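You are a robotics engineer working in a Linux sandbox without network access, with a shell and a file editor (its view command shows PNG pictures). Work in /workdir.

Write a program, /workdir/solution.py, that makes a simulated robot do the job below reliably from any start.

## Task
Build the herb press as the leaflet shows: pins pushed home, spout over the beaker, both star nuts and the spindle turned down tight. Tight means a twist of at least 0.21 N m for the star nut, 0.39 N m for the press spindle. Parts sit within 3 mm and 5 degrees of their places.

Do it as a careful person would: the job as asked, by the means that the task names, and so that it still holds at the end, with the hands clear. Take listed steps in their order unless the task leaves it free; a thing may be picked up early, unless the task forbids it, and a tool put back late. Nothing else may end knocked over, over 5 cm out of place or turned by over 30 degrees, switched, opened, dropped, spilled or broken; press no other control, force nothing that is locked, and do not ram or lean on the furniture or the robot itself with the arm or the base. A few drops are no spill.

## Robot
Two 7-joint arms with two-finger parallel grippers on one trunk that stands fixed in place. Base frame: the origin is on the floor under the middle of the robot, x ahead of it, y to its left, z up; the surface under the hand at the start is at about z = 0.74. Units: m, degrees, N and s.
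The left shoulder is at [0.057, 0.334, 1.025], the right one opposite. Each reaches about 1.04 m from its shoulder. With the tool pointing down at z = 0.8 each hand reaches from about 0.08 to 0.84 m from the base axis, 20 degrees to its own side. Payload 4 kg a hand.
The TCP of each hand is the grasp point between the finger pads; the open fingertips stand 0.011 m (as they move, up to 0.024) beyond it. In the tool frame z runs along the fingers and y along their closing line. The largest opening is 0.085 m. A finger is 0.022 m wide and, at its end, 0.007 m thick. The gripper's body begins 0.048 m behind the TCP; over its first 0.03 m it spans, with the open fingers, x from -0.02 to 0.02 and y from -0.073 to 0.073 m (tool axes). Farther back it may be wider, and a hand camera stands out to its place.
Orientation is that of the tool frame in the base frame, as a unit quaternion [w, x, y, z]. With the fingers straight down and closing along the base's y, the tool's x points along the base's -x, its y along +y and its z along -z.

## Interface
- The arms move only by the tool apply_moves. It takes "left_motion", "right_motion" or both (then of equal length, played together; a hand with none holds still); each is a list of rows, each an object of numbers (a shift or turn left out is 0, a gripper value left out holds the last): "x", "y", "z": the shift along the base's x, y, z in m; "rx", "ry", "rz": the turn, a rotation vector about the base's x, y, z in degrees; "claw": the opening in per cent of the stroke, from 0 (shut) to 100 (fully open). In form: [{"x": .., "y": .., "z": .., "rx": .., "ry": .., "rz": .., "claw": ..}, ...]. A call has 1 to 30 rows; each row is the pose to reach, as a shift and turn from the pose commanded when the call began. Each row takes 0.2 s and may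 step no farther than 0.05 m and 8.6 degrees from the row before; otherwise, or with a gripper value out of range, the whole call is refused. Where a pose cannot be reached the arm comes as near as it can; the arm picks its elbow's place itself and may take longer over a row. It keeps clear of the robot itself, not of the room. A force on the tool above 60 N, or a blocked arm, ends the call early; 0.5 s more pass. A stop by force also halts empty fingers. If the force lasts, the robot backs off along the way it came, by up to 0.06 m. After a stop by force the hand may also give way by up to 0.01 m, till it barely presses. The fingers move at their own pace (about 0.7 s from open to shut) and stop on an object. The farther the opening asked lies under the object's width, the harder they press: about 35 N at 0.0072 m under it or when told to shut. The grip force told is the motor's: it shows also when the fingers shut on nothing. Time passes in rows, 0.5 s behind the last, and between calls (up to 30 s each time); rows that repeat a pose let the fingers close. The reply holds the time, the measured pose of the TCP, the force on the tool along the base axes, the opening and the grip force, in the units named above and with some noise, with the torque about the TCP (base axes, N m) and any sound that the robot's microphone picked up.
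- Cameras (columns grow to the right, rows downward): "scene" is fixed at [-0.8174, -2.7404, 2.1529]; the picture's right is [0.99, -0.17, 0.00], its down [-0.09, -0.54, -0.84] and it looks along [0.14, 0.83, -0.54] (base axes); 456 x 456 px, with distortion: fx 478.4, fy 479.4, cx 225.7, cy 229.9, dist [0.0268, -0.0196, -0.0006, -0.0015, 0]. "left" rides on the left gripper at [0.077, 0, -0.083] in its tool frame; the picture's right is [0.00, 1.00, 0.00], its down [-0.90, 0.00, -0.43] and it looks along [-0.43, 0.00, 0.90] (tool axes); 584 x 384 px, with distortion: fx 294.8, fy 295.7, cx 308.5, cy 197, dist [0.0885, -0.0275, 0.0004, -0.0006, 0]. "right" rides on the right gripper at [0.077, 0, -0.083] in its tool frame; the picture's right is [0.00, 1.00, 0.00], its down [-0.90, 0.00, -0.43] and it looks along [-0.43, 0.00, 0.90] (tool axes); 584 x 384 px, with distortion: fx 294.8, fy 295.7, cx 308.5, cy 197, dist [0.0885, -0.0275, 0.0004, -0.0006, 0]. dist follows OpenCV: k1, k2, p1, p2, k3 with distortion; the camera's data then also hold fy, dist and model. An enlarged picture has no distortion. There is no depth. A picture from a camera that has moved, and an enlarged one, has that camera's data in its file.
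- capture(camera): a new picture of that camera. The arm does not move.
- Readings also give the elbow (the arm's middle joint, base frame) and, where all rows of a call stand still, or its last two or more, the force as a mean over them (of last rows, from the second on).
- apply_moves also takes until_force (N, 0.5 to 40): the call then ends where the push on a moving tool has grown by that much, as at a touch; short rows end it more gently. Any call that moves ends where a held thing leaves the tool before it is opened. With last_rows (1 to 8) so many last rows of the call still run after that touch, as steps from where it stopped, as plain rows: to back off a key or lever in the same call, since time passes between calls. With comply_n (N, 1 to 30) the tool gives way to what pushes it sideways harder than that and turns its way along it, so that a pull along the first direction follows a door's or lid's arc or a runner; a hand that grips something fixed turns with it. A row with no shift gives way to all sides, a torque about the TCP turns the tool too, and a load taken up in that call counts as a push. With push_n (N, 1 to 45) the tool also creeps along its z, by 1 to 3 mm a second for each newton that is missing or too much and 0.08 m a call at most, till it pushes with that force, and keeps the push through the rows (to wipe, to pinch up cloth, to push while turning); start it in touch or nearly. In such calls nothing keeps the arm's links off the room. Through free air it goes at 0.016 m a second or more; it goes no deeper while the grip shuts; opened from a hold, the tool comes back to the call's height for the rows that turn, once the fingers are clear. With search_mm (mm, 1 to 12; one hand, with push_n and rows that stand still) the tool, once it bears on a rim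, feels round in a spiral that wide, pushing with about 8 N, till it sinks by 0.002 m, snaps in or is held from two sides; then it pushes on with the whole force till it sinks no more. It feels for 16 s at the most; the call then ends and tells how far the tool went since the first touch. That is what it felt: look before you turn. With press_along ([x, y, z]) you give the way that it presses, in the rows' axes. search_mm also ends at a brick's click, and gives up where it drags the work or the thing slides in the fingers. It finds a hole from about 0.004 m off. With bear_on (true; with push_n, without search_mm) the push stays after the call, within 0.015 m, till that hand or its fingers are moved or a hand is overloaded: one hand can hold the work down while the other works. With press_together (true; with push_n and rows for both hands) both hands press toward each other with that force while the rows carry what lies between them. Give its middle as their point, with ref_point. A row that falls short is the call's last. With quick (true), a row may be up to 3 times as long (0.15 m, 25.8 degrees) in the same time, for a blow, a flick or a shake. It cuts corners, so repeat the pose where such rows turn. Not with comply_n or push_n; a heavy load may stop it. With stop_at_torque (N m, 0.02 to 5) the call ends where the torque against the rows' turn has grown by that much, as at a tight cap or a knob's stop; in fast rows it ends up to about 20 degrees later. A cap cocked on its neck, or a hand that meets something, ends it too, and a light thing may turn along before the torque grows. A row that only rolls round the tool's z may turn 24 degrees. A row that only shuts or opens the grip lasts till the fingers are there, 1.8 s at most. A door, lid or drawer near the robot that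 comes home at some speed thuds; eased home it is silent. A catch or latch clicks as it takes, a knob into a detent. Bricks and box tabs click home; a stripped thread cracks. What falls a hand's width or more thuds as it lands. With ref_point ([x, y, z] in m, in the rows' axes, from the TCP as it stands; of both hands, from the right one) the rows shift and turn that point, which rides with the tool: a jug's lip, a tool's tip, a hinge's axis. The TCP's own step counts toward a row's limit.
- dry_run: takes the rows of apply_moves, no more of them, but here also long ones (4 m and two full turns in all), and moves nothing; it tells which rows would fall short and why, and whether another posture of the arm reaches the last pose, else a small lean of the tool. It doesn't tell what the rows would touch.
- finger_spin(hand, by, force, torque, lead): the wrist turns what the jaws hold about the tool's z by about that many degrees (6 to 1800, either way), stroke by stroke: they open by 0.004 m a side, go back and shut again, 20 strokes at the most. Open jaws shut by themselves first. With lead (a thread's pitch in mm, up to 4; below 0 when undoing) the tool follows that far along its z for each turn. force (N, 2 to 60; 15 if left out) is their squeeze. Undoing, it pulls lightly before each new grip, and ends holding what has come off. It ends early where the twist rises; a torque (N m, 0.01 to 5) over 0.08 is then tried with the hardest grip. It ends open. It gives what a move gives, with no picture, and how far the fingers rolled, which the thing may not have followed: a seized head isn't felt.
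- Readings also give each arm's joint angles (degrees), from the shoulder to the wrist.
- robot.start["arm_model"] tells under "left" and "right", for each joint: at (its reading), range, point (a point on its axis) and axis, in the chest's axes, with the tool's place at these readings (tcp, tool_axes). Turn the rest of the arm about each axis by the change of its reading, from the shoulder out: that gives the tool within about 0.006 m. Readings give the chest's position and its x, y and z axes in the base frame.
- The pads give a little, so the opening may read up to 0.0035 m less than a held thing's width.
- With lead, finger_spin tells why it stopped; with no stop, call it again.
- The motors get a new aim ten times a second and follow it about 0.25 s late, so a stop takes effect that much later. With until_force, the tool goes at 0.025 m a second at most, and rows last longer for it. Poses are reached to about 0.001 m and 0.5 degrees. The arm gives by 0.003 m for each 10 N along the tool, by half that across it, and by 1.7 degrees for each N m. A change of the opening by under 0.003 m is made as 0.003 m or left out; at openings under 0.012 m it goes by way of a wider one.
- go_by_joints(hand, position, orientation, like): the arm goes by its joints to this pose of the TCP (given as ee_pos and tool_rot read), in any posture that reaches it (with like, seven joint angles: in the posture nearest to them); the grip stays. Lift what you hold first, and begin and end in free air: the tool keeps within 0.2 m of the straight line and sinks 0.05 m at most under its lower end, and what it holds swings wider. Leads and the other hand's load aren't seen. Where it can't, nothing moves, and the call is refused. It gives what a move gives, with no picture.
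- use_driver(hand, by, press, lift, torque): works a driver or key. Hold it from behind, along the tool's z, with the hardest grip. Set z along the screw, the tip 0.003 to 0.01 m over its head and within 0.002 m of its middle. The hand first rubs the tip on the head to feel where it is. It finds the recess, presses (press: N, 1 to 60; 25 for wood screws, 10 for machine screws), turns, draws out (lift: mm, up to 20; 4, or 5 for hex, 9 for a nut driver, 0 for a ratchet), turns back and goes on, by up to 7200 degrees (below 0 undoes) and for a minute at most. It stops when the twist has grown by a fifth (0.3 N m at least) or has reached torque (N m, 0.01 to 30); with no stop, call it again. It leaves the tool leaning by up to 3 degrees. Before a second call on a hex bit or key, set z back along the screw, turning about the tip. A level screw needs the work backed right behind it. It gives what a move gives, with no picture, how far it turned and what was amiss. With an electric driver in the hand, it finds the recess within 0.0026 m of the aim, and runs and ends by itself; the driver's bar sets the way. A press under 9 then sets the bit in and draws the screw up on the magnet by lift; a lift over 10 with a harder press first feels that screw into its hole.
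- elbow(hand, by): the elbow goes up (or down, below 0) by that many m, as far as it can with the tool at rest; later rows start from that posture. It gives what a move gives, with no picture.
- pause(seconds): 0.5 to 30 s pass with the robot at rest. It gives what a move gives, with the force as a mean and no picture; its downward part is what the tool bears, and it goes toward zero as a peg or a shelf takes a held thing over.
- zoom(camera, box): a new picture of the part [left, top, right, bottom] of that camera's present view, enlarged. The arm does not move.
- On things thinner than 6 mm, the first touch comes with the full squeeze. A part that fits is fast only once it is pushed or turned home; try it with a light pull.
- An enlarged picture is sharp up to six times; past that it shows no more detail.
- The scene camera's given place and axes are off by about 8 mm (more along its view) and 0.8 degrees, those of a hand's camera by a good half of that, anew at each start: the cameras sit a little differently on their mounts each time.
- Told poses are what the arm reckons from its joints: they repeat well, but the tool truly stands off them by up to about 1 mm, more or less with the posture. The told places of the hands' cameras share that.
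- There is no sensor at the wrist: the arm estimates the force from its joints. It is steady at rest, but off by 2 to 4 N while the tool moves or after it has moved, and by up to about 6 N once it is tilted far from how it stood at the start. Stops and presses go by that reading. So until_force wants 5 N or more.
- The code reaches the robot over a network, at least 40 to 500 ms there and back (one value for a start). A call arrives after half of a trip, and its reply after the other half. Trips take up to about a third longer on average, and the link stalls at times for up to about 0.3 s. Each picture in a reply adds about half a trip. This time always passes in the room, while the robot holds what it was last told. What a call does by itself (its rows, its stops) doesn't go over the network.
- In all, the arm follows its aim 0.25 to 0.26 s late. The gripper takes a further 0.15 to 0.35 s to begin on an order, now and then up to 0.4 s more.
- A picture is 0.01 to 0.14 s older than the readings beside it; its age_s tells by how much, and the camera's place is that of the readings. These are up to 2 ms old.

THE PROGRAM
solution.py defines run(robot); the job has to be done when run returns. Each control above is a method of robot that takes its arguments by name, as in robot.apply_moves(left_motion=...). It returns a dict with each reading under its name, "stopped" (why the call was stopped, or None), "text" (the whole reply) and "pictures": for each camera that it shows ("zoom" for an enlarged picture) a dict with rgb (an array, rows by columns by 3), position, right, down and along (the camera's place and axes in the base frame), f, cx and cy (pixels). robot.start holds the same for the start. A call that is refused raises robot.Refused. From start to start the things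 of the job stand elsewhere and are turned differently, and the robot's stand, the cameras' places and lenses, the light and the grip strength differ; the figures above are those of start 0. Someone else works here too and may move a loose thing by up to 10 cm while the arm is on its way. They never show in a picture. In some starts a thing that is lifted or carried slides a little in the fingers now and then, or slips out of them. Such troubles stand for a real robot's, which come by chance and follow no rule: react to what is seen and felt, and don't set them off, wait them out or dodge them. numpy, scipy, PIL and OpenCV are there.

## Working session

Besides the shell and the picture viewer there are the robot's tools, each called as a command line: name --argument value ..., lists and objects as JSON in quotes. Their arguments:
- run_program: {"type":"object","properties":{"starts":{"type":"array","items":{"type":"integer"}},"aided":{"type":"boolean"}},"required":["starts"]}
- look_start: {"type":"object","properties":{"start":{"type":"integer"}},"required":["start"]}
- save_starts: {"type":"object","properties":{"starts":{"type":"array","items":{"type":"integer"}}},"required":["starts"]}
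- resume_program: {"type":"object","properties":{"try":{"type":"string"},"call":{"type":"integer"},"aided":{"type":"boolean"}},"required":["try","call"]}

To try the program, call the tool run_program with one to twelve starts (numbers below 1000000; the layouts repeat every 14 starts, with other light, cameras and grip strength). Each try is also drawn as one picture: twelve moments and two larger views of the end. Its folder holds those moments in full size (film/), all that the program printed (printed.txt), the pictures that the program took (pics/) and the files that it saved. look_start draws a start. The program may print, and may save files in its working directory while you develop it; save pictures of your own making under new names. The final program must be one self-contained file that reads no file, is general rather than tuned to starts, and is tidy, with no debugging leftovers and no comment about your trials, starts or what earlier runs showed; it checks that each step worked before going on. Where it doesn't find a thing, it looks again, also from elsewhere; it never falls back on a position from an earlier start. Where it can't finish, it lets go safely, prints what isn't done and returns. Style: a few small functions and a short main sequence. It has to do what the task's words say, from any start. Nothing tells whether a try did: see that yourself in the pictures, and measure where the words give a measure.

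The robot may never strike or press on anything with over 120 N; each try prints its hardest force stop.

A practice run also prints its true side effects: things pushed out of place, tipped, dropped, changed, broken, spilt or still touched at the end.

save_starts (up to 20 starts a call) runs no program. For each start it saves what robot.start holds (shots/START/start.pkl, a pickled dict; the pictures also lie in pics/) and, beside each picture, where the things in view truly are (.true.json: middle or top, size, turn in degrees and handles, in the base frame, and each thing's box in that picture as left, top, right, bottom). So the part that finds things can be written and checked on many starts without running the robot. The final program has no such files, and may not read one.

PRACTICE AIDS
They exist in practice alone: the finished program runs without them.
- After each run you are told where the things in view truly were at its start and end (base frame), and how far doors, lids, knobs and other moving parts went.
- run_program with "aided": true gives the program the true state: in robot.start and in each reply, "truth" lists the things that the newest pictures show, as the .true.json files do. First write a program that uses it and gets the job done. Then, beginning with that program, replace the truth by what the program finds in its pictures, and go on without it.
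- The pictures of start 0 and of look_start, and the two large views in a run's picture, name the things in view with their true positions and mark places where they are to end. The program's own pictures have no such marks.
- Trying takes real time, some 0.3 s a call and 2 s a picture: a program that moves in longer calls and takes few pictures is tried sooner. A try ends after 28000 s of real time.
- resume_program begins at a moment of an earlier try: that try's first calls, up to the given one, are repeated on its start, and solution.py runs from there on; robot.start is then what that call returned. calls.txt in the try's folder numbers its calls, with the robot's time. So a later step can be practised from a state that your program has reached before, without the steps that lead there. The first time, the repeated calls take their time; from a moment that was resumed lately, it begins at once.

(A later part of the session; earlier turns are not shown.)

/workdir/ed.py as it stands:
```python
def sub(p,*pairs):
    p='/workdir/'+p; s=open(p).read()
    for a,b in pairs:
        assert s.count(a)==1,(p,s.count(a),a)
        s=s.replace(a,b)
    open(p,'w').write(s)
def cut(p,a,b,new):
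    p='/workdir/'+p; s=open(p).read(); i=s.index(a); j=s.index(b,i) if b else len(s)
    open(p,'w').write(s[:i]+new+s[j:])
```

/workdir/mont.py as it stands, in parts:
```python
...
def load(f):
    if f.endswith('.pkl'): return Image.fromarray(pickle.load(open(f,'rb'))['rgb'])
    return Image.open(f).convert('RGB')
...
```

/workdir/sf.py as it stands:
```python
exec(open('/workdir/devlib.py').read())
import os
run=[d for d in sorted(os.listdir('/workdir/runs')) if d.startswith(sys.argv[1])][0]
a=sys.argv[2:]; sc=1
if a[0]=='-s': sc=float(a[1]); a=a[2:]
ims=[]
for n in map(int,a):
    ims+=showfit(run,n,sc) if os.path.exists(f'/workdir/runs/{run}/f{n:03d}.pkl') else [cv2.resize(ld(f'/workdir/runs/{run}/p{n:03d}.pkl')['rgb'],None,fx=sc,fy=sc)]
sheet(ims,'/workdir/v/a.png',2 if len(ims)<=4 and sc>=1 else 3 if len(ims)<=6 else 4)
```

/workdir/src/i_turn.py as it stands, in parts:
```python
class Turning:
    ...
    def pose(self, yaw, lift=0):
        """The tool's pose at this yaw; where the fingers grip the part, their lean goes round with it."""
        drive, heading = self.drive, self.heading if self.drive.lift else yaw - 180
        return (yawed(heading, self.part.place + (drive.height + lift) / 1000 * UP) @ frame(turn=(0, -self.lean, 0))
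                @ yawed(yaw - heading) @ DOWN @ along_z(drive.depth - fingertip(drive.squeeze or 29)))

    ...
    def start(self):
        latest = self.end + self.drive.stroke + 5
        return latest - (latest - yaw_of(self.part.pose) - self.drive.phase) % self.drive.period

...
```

```bash
cd /workdir && cat > lg.sh <<'E'
#!/bin/bash
# lg.sh RUNPREFIX [pattern]: troubles in the logs
for d in runs/$1*/; do echo "== $d"; grep -E "${2:-Trouble|JOINTS|search|SOUND|TEXT|REFUSED|stop \{\}|insert False|wring|TIGHT|END}" $d/printed.txt | sed -e 's/; the commanded pose.*//' | cut -c1-${3:-150} | awk '{k=$0; sub(/^\[[^]]*\]/,"",k); if (seen[k]++<1) print}'; done
E
chmod +x lg.sh; ./lg.sh 024 | grep -v "END\|leaflet"; ./lg.sh 024 "SEATED" | awk '{$1=$2=$3=$4="";printf "%s |", $0} END {print ""}' | sed -e 's/cpu [0-9]*//g; s/  */ /g' | fold -w 220
```

```text
== runs/024_start0/
[c600 t1252 p113]  wring True yaw 206 M 0.55 w 28.8
[c600 t1252 p113] TIGHT nut left lean 0 over floor 0.6
[c802 t1712 p126]  wring False yaw 160 M 0.59 w 28.8
[c806 t1720 p126]  wring True yaw 147 M 0.88 w 28.8
[c806 t1720 p126] TIGHT nut left lean 6 over floor 0.5
Trouble: there is no free way for the left hand.
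== runs/024_start1/
[c91 t192 p22] search ["left joints allow a turn about the tool's z of: [140.0, -280.0]", 'the left tool went since the first touch: [-0.0004, 0.0003,
[c203 t368 p49] stop {'push_n': 8, 'search_mm': 3} stopped in row 8 (right hand): it sank and bears again, or is held from two sides
[c203 t368 p49]  insert False [ 0.3 -0.8 29.   0.3  1.2 -0.1] F [-1.2 -1.2 -1.2]
[c216 t384 p53]  insert False [ 0.5  0.2 28.2  0.1  1.8  0.3] F [-0.8 -0.8 -1.1]
[c229 t399 p57]  insert False [ 0.2 -0.1 28.8 -0.2  1.2  0.5] F [-0.5 -1.1 -1.7]
[c242 t415 p61]  insert False [ 0.1  0.3 27.7 -0.1  1.1  0.8] F [-1.7 -0.7  0.1]
Trouble: the pin does not go into its seat.
[c314 t530 p76]  insert False [ 0.   0.1 28.3 -0.2  1.1  1.1] F [-1.7 -0.7 -0.6]
[c327 t550 p80]  insert False [-0.1 -0.6 19.3  0.2  1.9  0.3] F [-0.4  0.6 -0.4]
[c340 t567 p84]  insert False [ 0.7  0.  24.8 -0.1  2.1  1.4] F [ 0.8  1.  -1.5]
[c353 t585 p88]  insert False [-0.6 -0.6 22.   0.6  0.4  0. ] F [-0.3  0.4 -0.8]
[c425 t706 p103]  insert False [ 1.4  0.8 26.6 -0.8  2.9  1.5] F [-0.1 -0.2 -0.1]
[c438 t734 p107] search ["right joints allow a turn about the tool's z of: [200.0, -150.0]", 'the right tool went since the first touch: [0.0295, -0.0
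[c449 t759 p109] JOINTS right [-137.5, -35.7, -146.0, 85.7, -21.5, 65.6, 175.5]
[c450 t761 p109] JOINTS right [-131.8, -33.3, -147.8, 105.6, -23.7, 48.2, 175.8]
[c453 t765 p110] JOINTS right [-135.6, -37.0, -153.4, 107.3, -23.8, 41.8, 175.5]
[c456 t769 p111] JOINTS right [-138.8, -39.5, -158.5, 109.2, -23.3, 35.7, 175.3]
[c457 t771 p111] JOINTS right [-138.8, -39.5, -158.4, 109.2, -23.3, 35.7, 175.3]
[c460 t774 p112] JOINTS right [-137.5, -36.7, -156.6, 108.1, -21.7, 39.5, 174.0]
[c461 t775 p112] JOINTS right [-137.6, -36.7, -156.6, 108.2, -21.7, 39.5, 174.0]
[c732 t1217 p165]  wring False yaw 90 M 0.00 w 28.8
[c821 t1417 p165]  wring True yaw 205 M 0.61 w 28.8
[c821 t1417 p165] TIGHT nut left lean 0 over floor 0.6
[c1025 t1822 p178]  wring False yaw 176 M 0.25 w 28.5
[c1029 t1829 p178]  wring True yaw 155 M 0.73 w 28.8
[c1029 t1829 p178] TIGHT nut left lean 6 over floor 0.5
[c1183 t2152 p191]  wring True yaw 46 M -0.10 w 52.5
[c1183 t2152 p191] TIGHT spindle left lean 6 over floor 1.8
Trouble: the spindle is not turned down tight.
[c1242 t2245 p203]  wring True yaw 38 M 1.27 w 52.0
[c1242 t2245 p203] TIGHT spindle left lean 6 over floor 3.7
[c1243 t2246 p203] stop {} stopped in row 3 (left hand): the held thing left the tool
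Trouble: the left arm was stopped: stopped in row 3 (left hand): the held thing left the tool
[c1293 t2330 p213] FAILED in wring : the left arm was stopped: stopped in row 3 (left hand): the held thing left the tool
== runs/024_start3/
[c163 t289 p40] stop {'push_n': 8, 'search_mm': 3} stopped in row 8 (right hand): it sank and bears again, or is held from two sides
[c256 t439 p63] stop {} stopped in row 6 (right hand): the held thing left the tool
Trouble: the pan has slipped out of the fingers.
[c657 t1260 p118]  wring True yaw 189 M 0.55 w 28.8
[c657 t1260 p118] TIGHT nut left lean 18 over floor 1.0
[c853 t1622 p133]  wring True yaw -121 M 0.57 w 28.8
[c853 t1622 p133] TIGHT nut right lean 6 over floor 1.1
Trouble: no hand can take the spindle as it lies.
== runs/024_start5/
[c163 t327 p40] search ["right joints allow a turn about the tool's z of: [160.0, -250.0]", 'the right tool went since the first touch: [0.0291, 0.000
[c199 t384 p49] stop {'push_n': 8, 'search_mm': 3} stopped in row 8 (right hand): it sank and bears again, or is held from two sides
Trouble: the plate is not where it was.
[c531 t972 p123]  wring False yaw 171 M 0.01 w 28.8
[c645 t1235 p123]  wring True yaw 191 M 0.51 w 28.8
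[c645 t1235 p123] TIGHT nut left lean 6 over floor 1.0
[c851 t1662 p136]  wring False yaw -144 M 0.31 w 28.5
[c856 t1670 p136]  wring True yaw -155 M 0.64 w 28.8
[c856 t1670 p136] TIGHT nut right lean 0 over floor 1.0
[c872 t1698 p138] stop {} stopped in row 4 (left hand): the arm was blocked (upper arm on something outside)
Trouble: the left arm was stopped: stopped in row 4 (left hand): the arm was blocked (upper arm on something outside)
[c929 t1819 p149] JOINTS left [-102.4, -105.1, -37.8, 122.1, -120.8, 103.3, 175.2]
[c930 t1820 p149] JOINTS left [-114.9, -113.1, -16.7, 118.9, -129.4, 117.4, 175.1]
Trouble: the left arm does not reach.
[c931 t1822 p149] JOINTS left [-115.0, -113.1, -16.9, 119.2, -129.4, 117.5, 175.4]
 | upright [ 0.3 0.3 0.5 -0.1 -0.1 179.5] | upright [ 0.4 -0.1 0.4 -0.1 -0.1 -1. ] | pin [-0.8 0.6 -0.1 -0.2 1.7 0.2] | pin [ -0.2 0.1 0.1 -0.1 0. -29.8] | beaker [ 0.7 -0.2 2. 0.3 -0. 1.7] | pan [ 0.2 0.5 -0.2 0.1 0.2 0
.1] | basket [-0.5 0.8 -0.1 0.7 0.5 76.4] | plate [ 0.6 1.3 0.9 0. -0.7 -163.4] | crossbar [ 0.8 0.2 0.7 -0.1 -0.1 -179.9] | nut [ 0.2 0.5 1.3 -1. -0.6 -105.9] | nut [ 0.6 -0.7 1.1 -1. -0.3 -90.5] | | upright [ 0.1 0.6 -
0.3 -0. -0.1 179.6] | upright [ 0.3 -0.3 0.8 -0.1 -0.1 -2.3] | pin [-0.9 0.5 0.2 -0.2 2. 0.2] | pin [ -0.6 -0.4 0.2 -0.2 -0.2 -29.1] | beaker [ 0.3 0.5 1.9 -0.1 -0.1 -88.5] | pan [ 0.3 -0. -0.5 0.2 0.2 -0.2] | basket [-0
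.1 0.1 -0.3 0.6 0.3 7.8] | plate [ 0.6 0.8 0.7 -0.3 -0.1 63.4] | crossbar [ 1. 0.2 0.6 0. 0.1 180. ] | nut [ 0.5 -0.2 1. -1.2 -0.5 -44.9] | nut [-0.2 -0.7 1. -0.6 0.9 29.9] | spindle [ 1.1 0.3 1.8 0.3 -0. -169.1] | | upr
ight [ 0.4 0.8 -0.4 0.2 -0.2 -0.2] | upright [ 0.5 0.2 0.1 -0.2 -0.1 -0.2] | pin [-1.3 0.6 -0.2 -2.3 3. 1.3] | pin [ -0.8 -0.3 0.1 -0. 0.2 -29.8] | beaker [ -0.1 0.1 1.7 -0.1 0.6 117. ] | pan [ 0.5 -0.2 -0.4 0.1 0.1 -0.1
] | basket [ 0.1 0.3 -0.2 -0.1 0.7 -88.8] | plate [ 0.4 0. 0.7 -0.3 0.1 28. ] | crossbar [ 0.7 -0.1 0.7 -0.3 0. 179.9] | nut [ 0.1 -1.1 1.3 0.2 1.2 120.6] | nut [ 0.2 0.6 1.7 0.7 0.7 -74.8] | | upright [ 0.2 1.2 0.7 0.3 
-0. 0.8] | upright [ 0.3 -0.5 -0.3 -0.1 -0.1 -0.9] | pin [ 0. -0.3 0.5 1.3 1.3 16.9] | pin [ 0.5 0.3 0.8 0.6 2.1 -29.2] | beaker [ -0.1 0.2 2. 0.6 0.1 178.3] | pan [-0.1 0.5 -0.2 0.1 0.1 -0.1] | basket [ -0.9 1.4 0.2 -0.
 0.9 -91.6] | plate [-0.2 0.6 1.1 -0. 0.1 60.1] | crossbar [ 0.9 0.9 0.8 -0. 0.2 -0. ] | nut [ 0.9 0.2 1.4 -0.7 0.8 61.3] | nut [ 1.1 0.3 1.6 0.9 -0. 16.1] |
```

View /workdir/runs/024_start5/film.png

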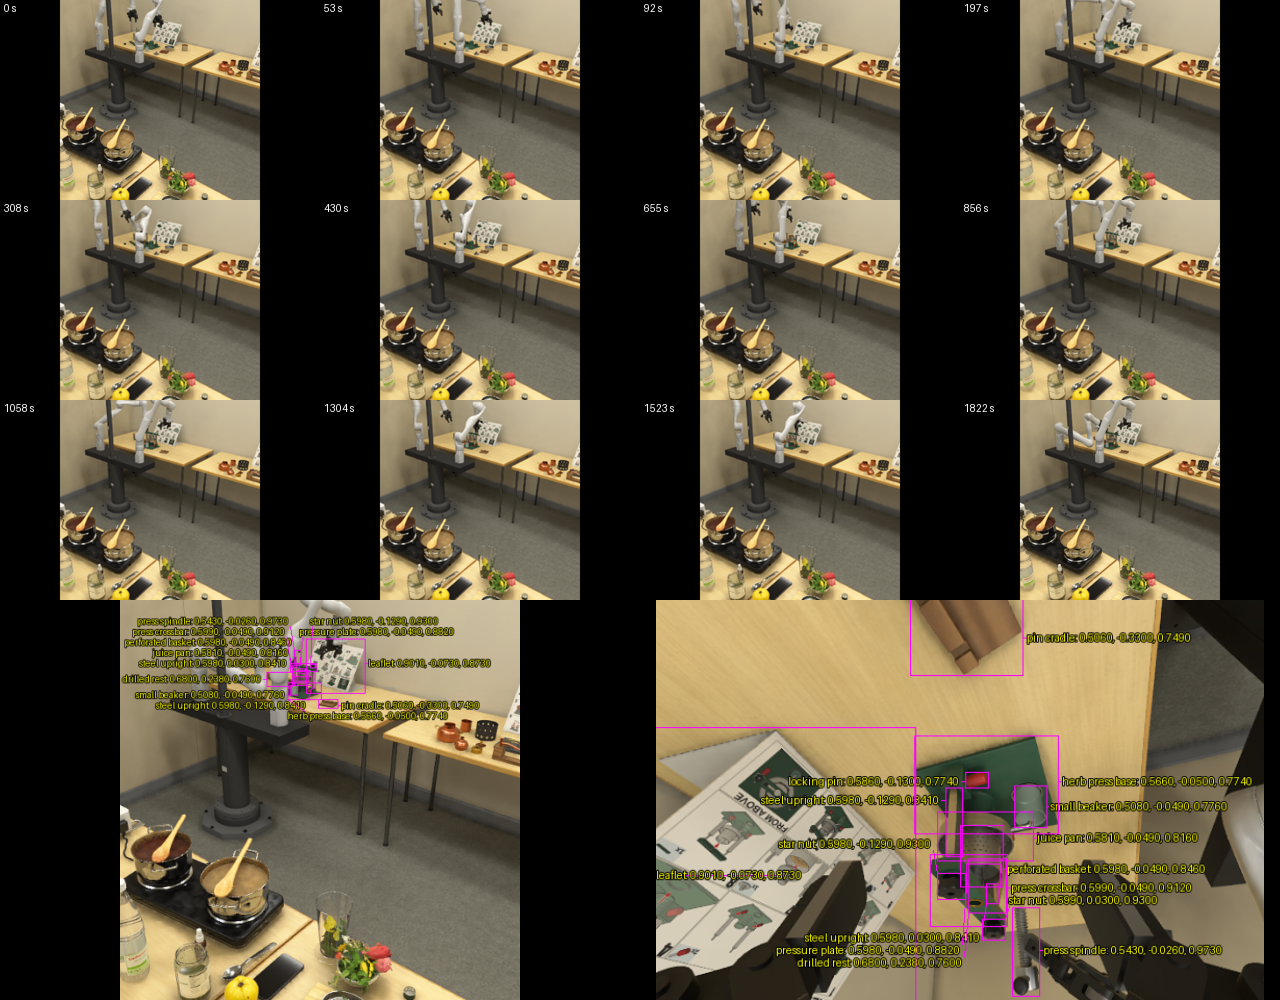

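```bash
cd /workdir
sed -n '866,872p;926,931p' runs/024_start5/calls.txt | cut -c1-260; ls runs/024_start5 | grep -v "pkl" ; ls runs/024_start5/pics | head -3; python3 - <<'E'
import pickle,numpy as np
np.set_printoptions(precision=4,suppress=True)
for s in (0,5):
  st=pickle.load(open(f'/workdir/shots/{s}/start.pkl','rb'))
  for h in ('left','right'):
    m=st['arm_model'][h]; print(s,h,m['at'],m['point'][0],m['point'][1],m['axis'][0],st['chest position'],st['chest axes'][0])
E
sed -n '/c18[0-9] /,/c250 /p' runs/024_start1/printed.txt | cut -c1-170 | head -24
```

```text
866 1689.2 s apply_moves
867 1690.1 s apply_moves
868 1691.1 s apply_moves
869 1692.2 s go_by_joints
870 1693.3 s apply_moves
871 1695.7 s apply_moves
872 1698.2 s apply_moves
926 1804.5 s apply_moves
927 1810.0 s apply_moves
928 1814.8 s apply_moves
929 1819.5 s apply_moves
930 1820.9 s apply_moves
931 1822.2 s apply_moves
calls.txt
film
film.png
pics
printed.txt
solution.py
000_left.json
000_left.png
000_right.json
0 left [-36.32, 30.09, -60.18, 84.38, 26.15, 80.55, 155.26] [0.06, 0.33, -0.1284] [0.0568, 0.3343, 0.0] [0.0, 0.0, -1.0] [-0.0001, 0.0, 1.0248] [1.0, 0.0004, 0.0]
0 right [9.77, 22.9, -31.23, 80.4, 11.8, 79.98, 138.98] [0.06, -0.33, -0.1284] [0.0609, -0.3353, 0.0] [0.0, 0.0, 1.0] [-0.0001, 0.0, 1.0248] [1.0, 0.0004, 0.0]
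5 left [6.28, 19.92, -31.33, 81.8, 10.41, 81.22, 142.33] [0.06, 0.33, -0.1284] [0.0606, 0.3353, 0.0] [0.0, 0.0, -1.0] [-0.0001, 0.0002, 1.0246] [1.0, 0.0004, 0.0]
5 right [-27.76, 29.68, -63.62, 83.73, 26.65, 82.81, 143.94] [0.06, -0.33, -0.1284] [0.0575, -0.3348, 0.0] [0.0, 0.0, 1.0] [-0.0001, 0.0002, 1.0246] [1.0, 0.0004, 0.0]
[c180 t337 p43]  confirm 0.85 [ 0.   0.7 -0.2  0.2 -0.   0. ] w37.5
[c183 t341 p44]  confirm 0.86 [ 0.  -0.1  0.3  0.2  0.   0. ] w37.5
[c187 t346 p45]  confirm 0.78 [ 0.  -0.1 -0.3 -0.5  0.  -0. ] w17.5
[c195 t356 p47]  observe 0.88 base 0.84 [-0.8 -0.3  0.5  0.4 -0.1  0. ] base [597.63 100.68] -0.04
[c200 t361 p49]  observe 0.89 base 0.84 [ 0.4  0.1 -0.3  0.1 -0.   0.1] base [597.66 100.84] 0.03
[c203 t368 p49] stop {'push_n': 8, 'search_mm': 3} stopped in row 8 (right hand): it sank and bears again, or is held from two sides; the commanded pose is now the measur
[c203 t368 p49]  insert False [ 0.3 -0.8 29.   0.3  1.2 -0.1] F [-1.2 -1.2 -1.2]
[c208 t372 p51]  observe 0.88 base 0.85 [ 1.   0.2 -0.5  0.  -0.   0. ] base [597.79  99.75] -0.08
[c213 t376 p53]  observe 0.87 base 0.85 [ 0.1  0.2 -0.1 -0.  -0.1 -0. ] base [598.05  99.42] -0.03
[c216 t384 p53] stop {'push_n': 8, 'search_mm': 3} stopped in row 8 (right hand): it sank and bears again, or is held from two sides; the commanded pose is now the measur
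[c216 t384 p53]  insert False [ 0.5  0.2 28.2  0.1  1.8  0.3] F [-0.8 -0.8 -1.1]
[c221 t388 p55]  observe 0.87 base 0.84 [ 0.1  0.1 -0.1  0.   0.1  0. ] base [597.96  99.81] 0.03
[c226 t392 p57]  observe 0.88 base 0.84 [-0.1  0.1  0.1  0.   0.  -0. ] base [598.03  99.78] -0.01
[c229 t399 p57] stop {'push_n': 8, 'search_mm': 3} stopped in row 8 (right hand): it sank and bears again, or is held from two sides; the commanded pose is now the measur
[c229 t399 p57]  insert False [ 0.2 -0.1 28.8 -0.2  1.2  0.5] F [-0.5 -1.1 -1.7]
[c234 t403 p59]  observe 0.88 base 0.84 [ 0.3 -0.2 -0.1  0.1 -0.2 -0.4] base [597.91  99.4 ] -0.06
[c239 t407 p61]  observe 0.87 base 0.84 [ 0.2  0.1 -0.1  0.  -0.   0. ] base [597.87  99.64] -0.04
[c242 t415 p61] stop {'push_n': 8, 'search_mm': 3} stopped in row 8 (right hand): it sank and bears again, or is held from two sides; the commanded pose is now the measur
[c242 t415 p61]  insert False [ 0.1  0.3 27.7 -0.1  1.1  0.8] F [-1.7 -0.7  0.1]
[c243 t416 p61] FAILED in mount : the pin does not go into its seat 
Trouble: the pin does not go into its seat.
[c282 t478 p69] found 3s base(597,99) leaflet(863,56) rest(695,412) cradle(416,-289) pan(615,-128) basket(754,-270) crossbar(404,361) spindle(498,516) plate(629,-339) pin
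[c282 t478 p69] PLAN pin right w 18 [ 421.2  -316.32] [  -0.   -0. -175.] [  30.   -0. -180.] cost 7.1 cpu 0.8
[c291 t497 p70]  confirm 0.85 [ 0.   0.6 -0.2  1.  -0.  -0. ] w37.5
```

```bash
cd /workdir && ls && wc -l src/*.py && cat mk.sh && cat src/a_geom.py src/b_solid.py src/c_parts.py
```

```text
__pycache__
dev0.py
dev1.py
dev_log.py
devlib.py
ed.py
hdr.py
lg.sh
mk.sh
mont.py
mounts.pkl
old
pics
runs
sf.py
shots
solution.py
src
start0
t
v
   72 src/a_geom.py
  123 src/b_solid.py
  100 src/c_parts.py
  140 src/d_vision.py
  133 src/e_arm.py
  119 src/f_find.py
  120 src/g_plan.py
  192 src/h_job.py
  110 src/i_turn.py
 1109 total
#!/bin/bash
# dev: mk.sh [extra files] -> solution.py = src + extras
cd /workdir
cat src/*.py "$@" > solution.py
python3 -m py_compile solution.py && wc -l solution.py
from collections import Counter, namedtuple
from contextlib import suppress
from functools import lru_cache
from itertools import product

import cv2
import numpy as np
from numpy.linalg import inv as inverse
from scipy import ndimage
from scipy.spatial.transform import Rotation

TABLE = 0.74
UP = np.array([0.0, 0.0, 1.0])


def frame(pos=(0, 0, 0), turn=(0, 0, 0)):
    """A pose as a 4 x 4 matrix, from a place and a rotation vector in degrees."""
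    pose = np.eye(4)
    pose[:3, :3] = cv2.Rodrigues(np.radians(np.asarray(turn, float)))[0]
    pose[:3, 3] = pos
    return pose


def yawed(yaw, pos=(0, 0, 0)):
    return frame(pos, (0, 0, yaw))


def along_z(mm):
    return frame((0, 0, mm / 1000))


def apply(pose, points):
    return np.asarray(points) @ pose[:3, :3].T + pose[:3, 3]


def turn_of(pose):
    return Rotation.from_matrix(pose[:3, :3]).as_rotvec(degrees=True)


def bearing_of(vectors):
    return np.degrees(np.arctan2(vectors[..., 1], vectors[..., 0]))


def yaw_of(pose):
    return bearing_of(pose[:3, 0])


def tilt_of(pose):
    return np.degrees(np.arccos(np.clip(pose[..., 2, 2], -1, 1)))


def wrap(angle, period=360):
    return (angle + period / 2) % period - period / 2


def unit(vectors):
    return vectors / np.maximum(np.linalg.norm(vectors, axis=-1, keepdims=True), 1e-12)


DOWN = frame(turn=(0, 180, 0))


def tool_pose(state):
    """The pose for a state: x, y, z, the lean as a turn about x and y, and the yaw."""
    return frame(state[:3], (state[3], state[4], 0)) @ yawed(state[5]) @ DOWN


def tool_state(pose, near_yaw=0.0):
    axis = np.cross(-UP, pose[:3, 2])
    lean = unit(axis) * np.degrees(np.arctan2(np.linalg.norm(axis), -pose[2, 2]))
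    yaw = yaw_of(frame(turn=-lean) @ pose @ DOWN)
    return np.r_[pose[:3, 3], lean[:2], near_yaw + wrap(yaw - near_yaw)]


class Solid:
    """A box, or a cylinder along its own z. Sizes are in mm. A flat one is only a mark to be seen."""

    def __init__(self, size, at, turn=(0, 0, 0), bore=0, lobes=0, rims=(-1, 1), clear=False):
        self.round = len(size) == 2
        self.half = np.array([size[0], size[-2], size[-1]]) / 2000
        self.pose = frame(np.array(at) / 1000, turn)
        self.back = inverse(self.pose)
        self.bore, self.lobes, self.rims, self.clear = bore / 2000, lobes / 1000, rims, clear
        self.mark, self.extent = size[-1] == 0, np.abs(self.pose[:3, :3]) @ self.half

    def distance(self, points):
        p = apply(self.back, points)
        gaps = np.abs(p) - self.half
        if self.round:
            radius = np.hypot(p[:, 0], p[:, 1])
            wall = np.maximum(radius - self.half[0], self.bore - radius if self.bore else -1)
            gaps = np.c_[wall, gaps[:, 2]]
        return np.linalg.norm(np.maximum(gaps, 0), axis=1) + np.minimum(gaps.max(axis=1), 0)

    def hides(self, eye, points):
        """Which of the points it screens from the eye; a camera's own housing does not count."""
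        start = apply(self.back, eye)
        way = apply(self.back, points) - start
        way[np.abs(way) < 1e-9] = 1e-9
        half = self.half - [self.lobes * 2, self.lobes * 2, 0] - 0.0003
        ends = np.array([(-half - start) / way, (half - start) / way])
        enter = np.maximum(ends.min(axis=0).max(axis=1), 0.03 / np.linalg.norm(way, axis=1))
        leave = np.minimum(ends.max(axis=0).min(axis=1), 1)
        if not self.round:
            return enter < leave
        flat = (way[:, :2] ** 2).sum(axis=1)
        middle = -way[:, :2] @ start[:2] / flat
        miss = start[:2] @ start[:2] - middle ** 2 * flat
        outer, inner = (np.sqrt(np.maximum(r ** 2 - miss, 0) / flat) for r in (half[0], self.bore + 0.0003))
        enter, leave = np.maximum(enter, middle - outer), np.minimum(leave, middle + outer)
        through_bore = (self.bore > 0) & (enter >= middle - inner) & (leave <= middle + inner)
        return (enter < leave) & ~through_bore

    def edges(self, eye, step):
        """Points on its edges and on its outline as seen from the eye, with their directions."""
        curves = []
        radius, _, height = self.half
        if self.round:
            angle = np.linspace(0, 2 * np.pi, max(16, int(2 * np.pi * radius / step)) + 1)
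            outer = radius - self.lobes * (1 - np.cos(6 * angle))
            rims = [(outer, height), (self.bore, height)] if 1 in self.rims else []
            rims += [(outer, -height)] if -1 in self.rims and height else []
            curves += [np.c_[r * np.cos(angle), r * np.sin(angle), 0 * angle + z] for r, z in rims if np.any(r)]
            x, y, _ = apply(self.back, eye)
            if np.hypot(x, y) > 1.5 * radius and height and not self.lobes:
                for a in np.arctan2(y, x) + np.array([-1, 1]) * np.arccos(radius / np.hypot(x, y)):
                    ends = [[radius * np.cos(a), radius * np.sin(a), z] for z in (-height, height)]
                    curves.append(np.linspace(*ends, int(2 * height / step) + 3))
        elif self.rims:
            corners = {(x, y, z) for x in (-1, 1) for y in (-1, 1) for z in ((0,) if self.mark else (-1, 1))}
            for corner in sorted(corners):
                for axis in np.flatnonzero(np.array(corner) < 0):
                    start = corner * self.half
                    end = np.where(np.arange(3) == axis, -start, start)
                    curves.append(np.linspace(start, end, int(2 * self.half[axis] / step) + 3))
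        points = np.vstack([(c[1:] + c[:-1]) / 2 for c in curves] + [np.zeros((0, 3))])
        ways = np.vstack([unit(np.diff(c, axis=0)) for c in curves] + [np.zeros((0, 3))])
        return apply(self.pose, points), ways @ self.pose[:3, :3].T

    @lru_cache(None)
    def skin(self, step):
        """Points all over its surface."""
        axes = [np.linspace(-h, h, int(np.ceil(2 * h / step)) + 1) for h in self.half]
        grid = np.stack(np.meshgrid(*axes), axis=-1).reshape(-1, 3)
        grid = grid[np.isclose(np.abs(grid), self.half).any(axis=1)]
        if self.round:
            radius = np.maximum(np.hypot(grid[:, 0], grid[:, 1]), 1e-9)
            wanted = np.maximum(np.abs(grid[:, :2]).max(axis=1), self.bore)
            grid[:, :2] *= (wanted / radius)[:, None]
        return apply(self.pose, grid)


class Thing:
    """A rigid thing made of solids, at a pose."""

    def __init__(self, kind, pose, solids=None):
        self.kind, self.pose, self.solids = kind, pose, solids or SHAPES[kind]
        self.body = [s for s in self.solids if not s.mark]

    @property
    def place(self):
        return self.pose[:3, 3]

    def distance(self, points, limit=0.03):
        """The least distance from the points to it, up to a limit."""
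        points, gaps = apply(inverse(self.pose), points), [limit]
        for solid in self.body:
            near = points[(np.abs(points - solid.pose[:3, 3]) < solid.extent + limit).all(axis=1)]
            gaps.append(solid.distance(near).min(initial=limit) if len(near) else limit)
        return min(gaps)

    def skin(self, step=0.004):
        return apply(self.pose, np.vstack([solid.skin(step) for solid in self.body]))

    def hides(self, eye, points):
        back = inverse(self.pose)
        eye, points = apply(back, eye), apply(back, points)
        return np.any([s.hides(eye, points) & (not s.clear) for s in self.body], axis=0)

    def edges(self, eye, step, others=()):
        """Its edge points that the eye can see and their directions, in its own frame."""
        points, ways = [], []
        for solid in self.solids:
            p, w = solid.edges(apply(inverse(self.pose), eye), step)
            keep = np.ones(len(p), bool)
            for other in self.body:
                if other is not solid and not solid.mark:
                    keep &= other.distance(p) > 0.0002
            points.append(p[keep])
            ways.append(w[keep])
        points, ways = np.vstack(points), np.vstack(ways)
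        for thing in (self, *others):
            seen = ~thing.hides(eye, apply(self.pose, points))
            points, ways = points[seen], ways[seen]
        return points, ways


ALONG_X, ALONG_Y = (0, 90, 0), (90, 0, 0)
SIDES = (1, -1)
SHAPES = {
    "base": [Solid((185, 210, 10), (-32.6, 0, 5)), Solid((59.8, 58), (0, 0, 39)),
             Solid((51.3, 0), (-90, 0, 14.3), bore=46.2)]
    + [solid for s in SIDES for solid in (Solid((33.3, 35.7, 40.3), (0, 80 * s, 30.15)),
                                          Solid((12.9, 20.9, 0), (0, 80 * s, 50.3)),
                                          Solid((8.8, 0), (-16.7, 80 * s, 35), ALONG_X))],
    "leaflet": [Solid((3, 420, 297), (-24, 0, 132.5), (0, 27, 0)), Solid((193, 420, 0), (0, 0, 2))],
    "rest": [Solid((80, 230, 40), (0, 0, 20)), Solid((17.7, 0), (0, -75, 40))],
    "cradle": [Solid((71, 100, 8), (0, 0, 4)), Solid((20, 100, 10.5), (25.5, 0, 13.25))],
    "pan": [Solid((119.2, 22.6), (0, 0, 22.7), bore=113.6), Solid((111, 11.8), (0, 0, 5.9), rims=()),
            Solid((108.5, 0), (0, 0, 13.4)), Solid((7.7, 32), (-74, 0, 14.3), ALONG_X, rims=())]
    + [Solid((5.2, 10, 4.8), apply(yawed(a), (41.4, 0, 14.5)), (0, 0, a)) for a in range(30, 360, 60)],
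    "basket": [Solid((75.6, 70), (0, 0, 35), bore=73), Solid((73, 54), (0, 0, 27), rims=())],
    "crossbar": [Solid((34, 200, 16), (0, 0, 8)), Solid((27.5, 0), (0, 0, 16), bore=17.3)]
    + [Solid((9.3, 0), (0, 80 * s, 16)) for s in SIDES],
    "upright": [Solid((12, 20, 154), (0, 0, 77)), Solid((8, 26), (0, 0, 167))],
    "spindle": [Solid((16, 64), (0, 0, 32)), Solid((25.7, 24), (0, 0, 76)),
                Solid((8.8, 86), (0, 0, 76), ALONG_Y, rims=())]
    + [Solid((15.6, 14), (0, 50 * s, 76), ALONG_Y) for s in SIDES],
    "plate": [Solid((68.6, 5.5), (0, 0, 2.75)), Solid((24, 26), (0, 0, 18.5))],
    "pin": [Solid((17.9, 27), (0, 0, 13.7)), Solid((7.7, 39), (0, 0, -19.5))],
    "beaker": [Solid((42.8, 49), (0, 0, 24.5), bore=40, rims=(-1,), clear=True),
               Solid((46, 2), (0, 0, 50.3), bore=40, rims=(1,), clear=True)],
    "nut": [Solid((33, 12), (0, 0, 14), lobes=1.5), Solid((22, 8), (0, 0, 4)), Solid((8, 0), (0, 0, 20))],
}


def posed(mm, turn=(0, 0, 0)):
    return frame(np.array(mm) / 1000, turn)


# How things rest on the table, if not simply on their foot, and the places that the holders have for them.
LIES = {"spindle": [posed((0, 0, 12.85), (0, -86, 0)) @ along_z(-76), np.eye(4)], "upright": [], "pin": []}
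SLOTS = {"upright": ("rest", [posed((0, y, 8)) for y in (30, 85, -30, -85)]),
         "pin": ("cradle", [posed((-2, 28 * s, 17.3), (0, -90, 0)) for s in SIDES])}

# Things that look the same however they are turned, and the turns worth trying for those that nearly do.
TURNED = ("beaker", "basket", "plate")
SPINS = {"pan": range(0, 360, 10), "nut": (0, 20, -20)}

# A grip: its point and width, and how far the fingertips go beyond the point (mm); the directions of the closing
# line round the part's axis and the tool's leans from that axis (degrees); the opening to ask for (mm).
Grip = namedtuple("Grip", "point width depth bearings leans squeeze cost", defaults=[(0, 12, 25, 35, 45), 0, 0])
ROUND = range(0, 180, 15)
GRIPS = {
    "upright": [Grip((0, 0, 130), 12, 16, [90]), Grip((0, 0, 130), 20, 16, [0]),
                Grip((0, 0, 169), 8, 10, ROUND, cost=3)],
    "pin": [Grip((0, 0, 19), 18, 4, ROUND, (90, 80, 75, 70, 65))],
    "beaker": [Grip((0, 0, 33), 42.8, 13, ROUND, squeeze=38.5)],
    "pan": [Grip((0, 58, 27), 4, 9, range(0, 360, 15))],
    "basket": [Grip((0, 0, 56), 75.6, 11, ROUND, squeeze=72)],
    "plate": [Grip((0, 0, 20), 24, 11, ROUND)],
    "crossbar": [Grip((0, 0, 9), 34, 6.5, [90])],
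    "nut": [Grip((0, 0, 14), 28.8, 10, [30, 90, 150])],
    "spindle": [Grip((0, 0, 37), 16, 4.5, ROUND, (45, 55, 90))],
}

# A step of the leaflet: the part, its seat on the base, the turns about the seat's axis that it may have, the height
# over the seat from which it goes in (mm), the earlier steps whose parts carry it, and the length of its thread (mm).
Step = namedtuple("Step", "kind seat spins entry hosts thread", defaults=[(), 0])
ANY = tuple(range(0, 360, 15))
STEPS = [Step("upright", posed((0, 80, 10)), (0, 180), 46), Step("upright", posed((0, -80, 10)), (0, 180), 46),
         Step("pin", posed((-16.65, 80, 35), (0, -90, 0)), ANY, 45),
         Step("pin", posed((-16.65, -80, 35), (0, -90, 0)), ANY, 45),
         Step("beaker", posed((-90, 0, 10)), ANY, 11), Step("pan", along_z(60), (0,), 16),
         Step("basket", along_z(72), ANY, 14, [5]), Step("plate", along_z(126), ANY, 22, [6]),
         Step("crossbar", along_z(164), (0, 180), 32, [0, 1]),
         Step("nut", posed((0, 80, 187)), ANY, 9, [0], 7), Step("nut", posed((0, -80, 187)), ANY, 9, [1], 7),
         Step("spindle", along_z(170.5), ANY, 16, [8], 12.5)]
NEEDED = Counter(["base", "leaflet", "rest", "cradle"] + [step.kind for step in STEPS])

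# How a threaded part is turned: the thread's pitch, the height at which the fingers meet the part and how far they go
# beyond, their opening on the way back and on the stroke, and their lift between strokes (mm); the tool's yaw on the
# part, the period of that, the stroke and its idle first part (degrees); the twist to stop at and to end with (N m).
Drive = namedtuple("Drive", "pitch height depth opening squeeze lift phase period stroke slack stop twist")
DRIVES = {"nut": Drive(1.25, 14, 6, 42, 0, 0, 30, 60, 120, 0, 0.4, 0.45),
          "spindle": Drive(2, 76, 13, 50, 50, 38, 60, 180, 207, 27, 0.5, 0.75)}


def fingertip(opening):
    """How far the fingertips stand beyond the TCP at this opening, both in mm."""
    return np.sqrt(57.1 ** 2 - (opening / 2 - 5.7) ** 2) - 33.1


@lru_cache(None)
def gripper(opening):
    """The solids of a hand in the tool frame, the four of the fingers first."""
    half, tip = opening / 2, fingertip(opening)
    paired = [(-11, 11, half, half + 7, tip - 37.5, tip), (-11, 11, half + 7, half + 13, tip - 37.5, tip - 6),
              (-19.5, 19.5, half - 2, half + 31, tip - 55, tip - 38),
              (-19.5, 19.5, half - 2, 52 + half / 2, -50, tip - 48), (-20, 20, 0, 62 + half / 4, -90, -47)]
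    spans = [(x0, x1, s * y0, s * y1, z0, z1) for x0, x1, y0, y1, z0, z1 in paired for s in SIDES]
    spans += [(64, 97, -15, 15, -116, -84), (37, 70, -15, 15, -125, -95), (-54, -30, -18, 18, -120, -83),
              (34, 79, -47, 47, -166, -134)]
    boxes = [Solid(np.abs(np.diff(span)[::2]), np.reshape(span, (3, 2)).mean(axis=1)) for span in spans]
    return boxes + [Solid((78, 270), (0, 0, -225))]
```

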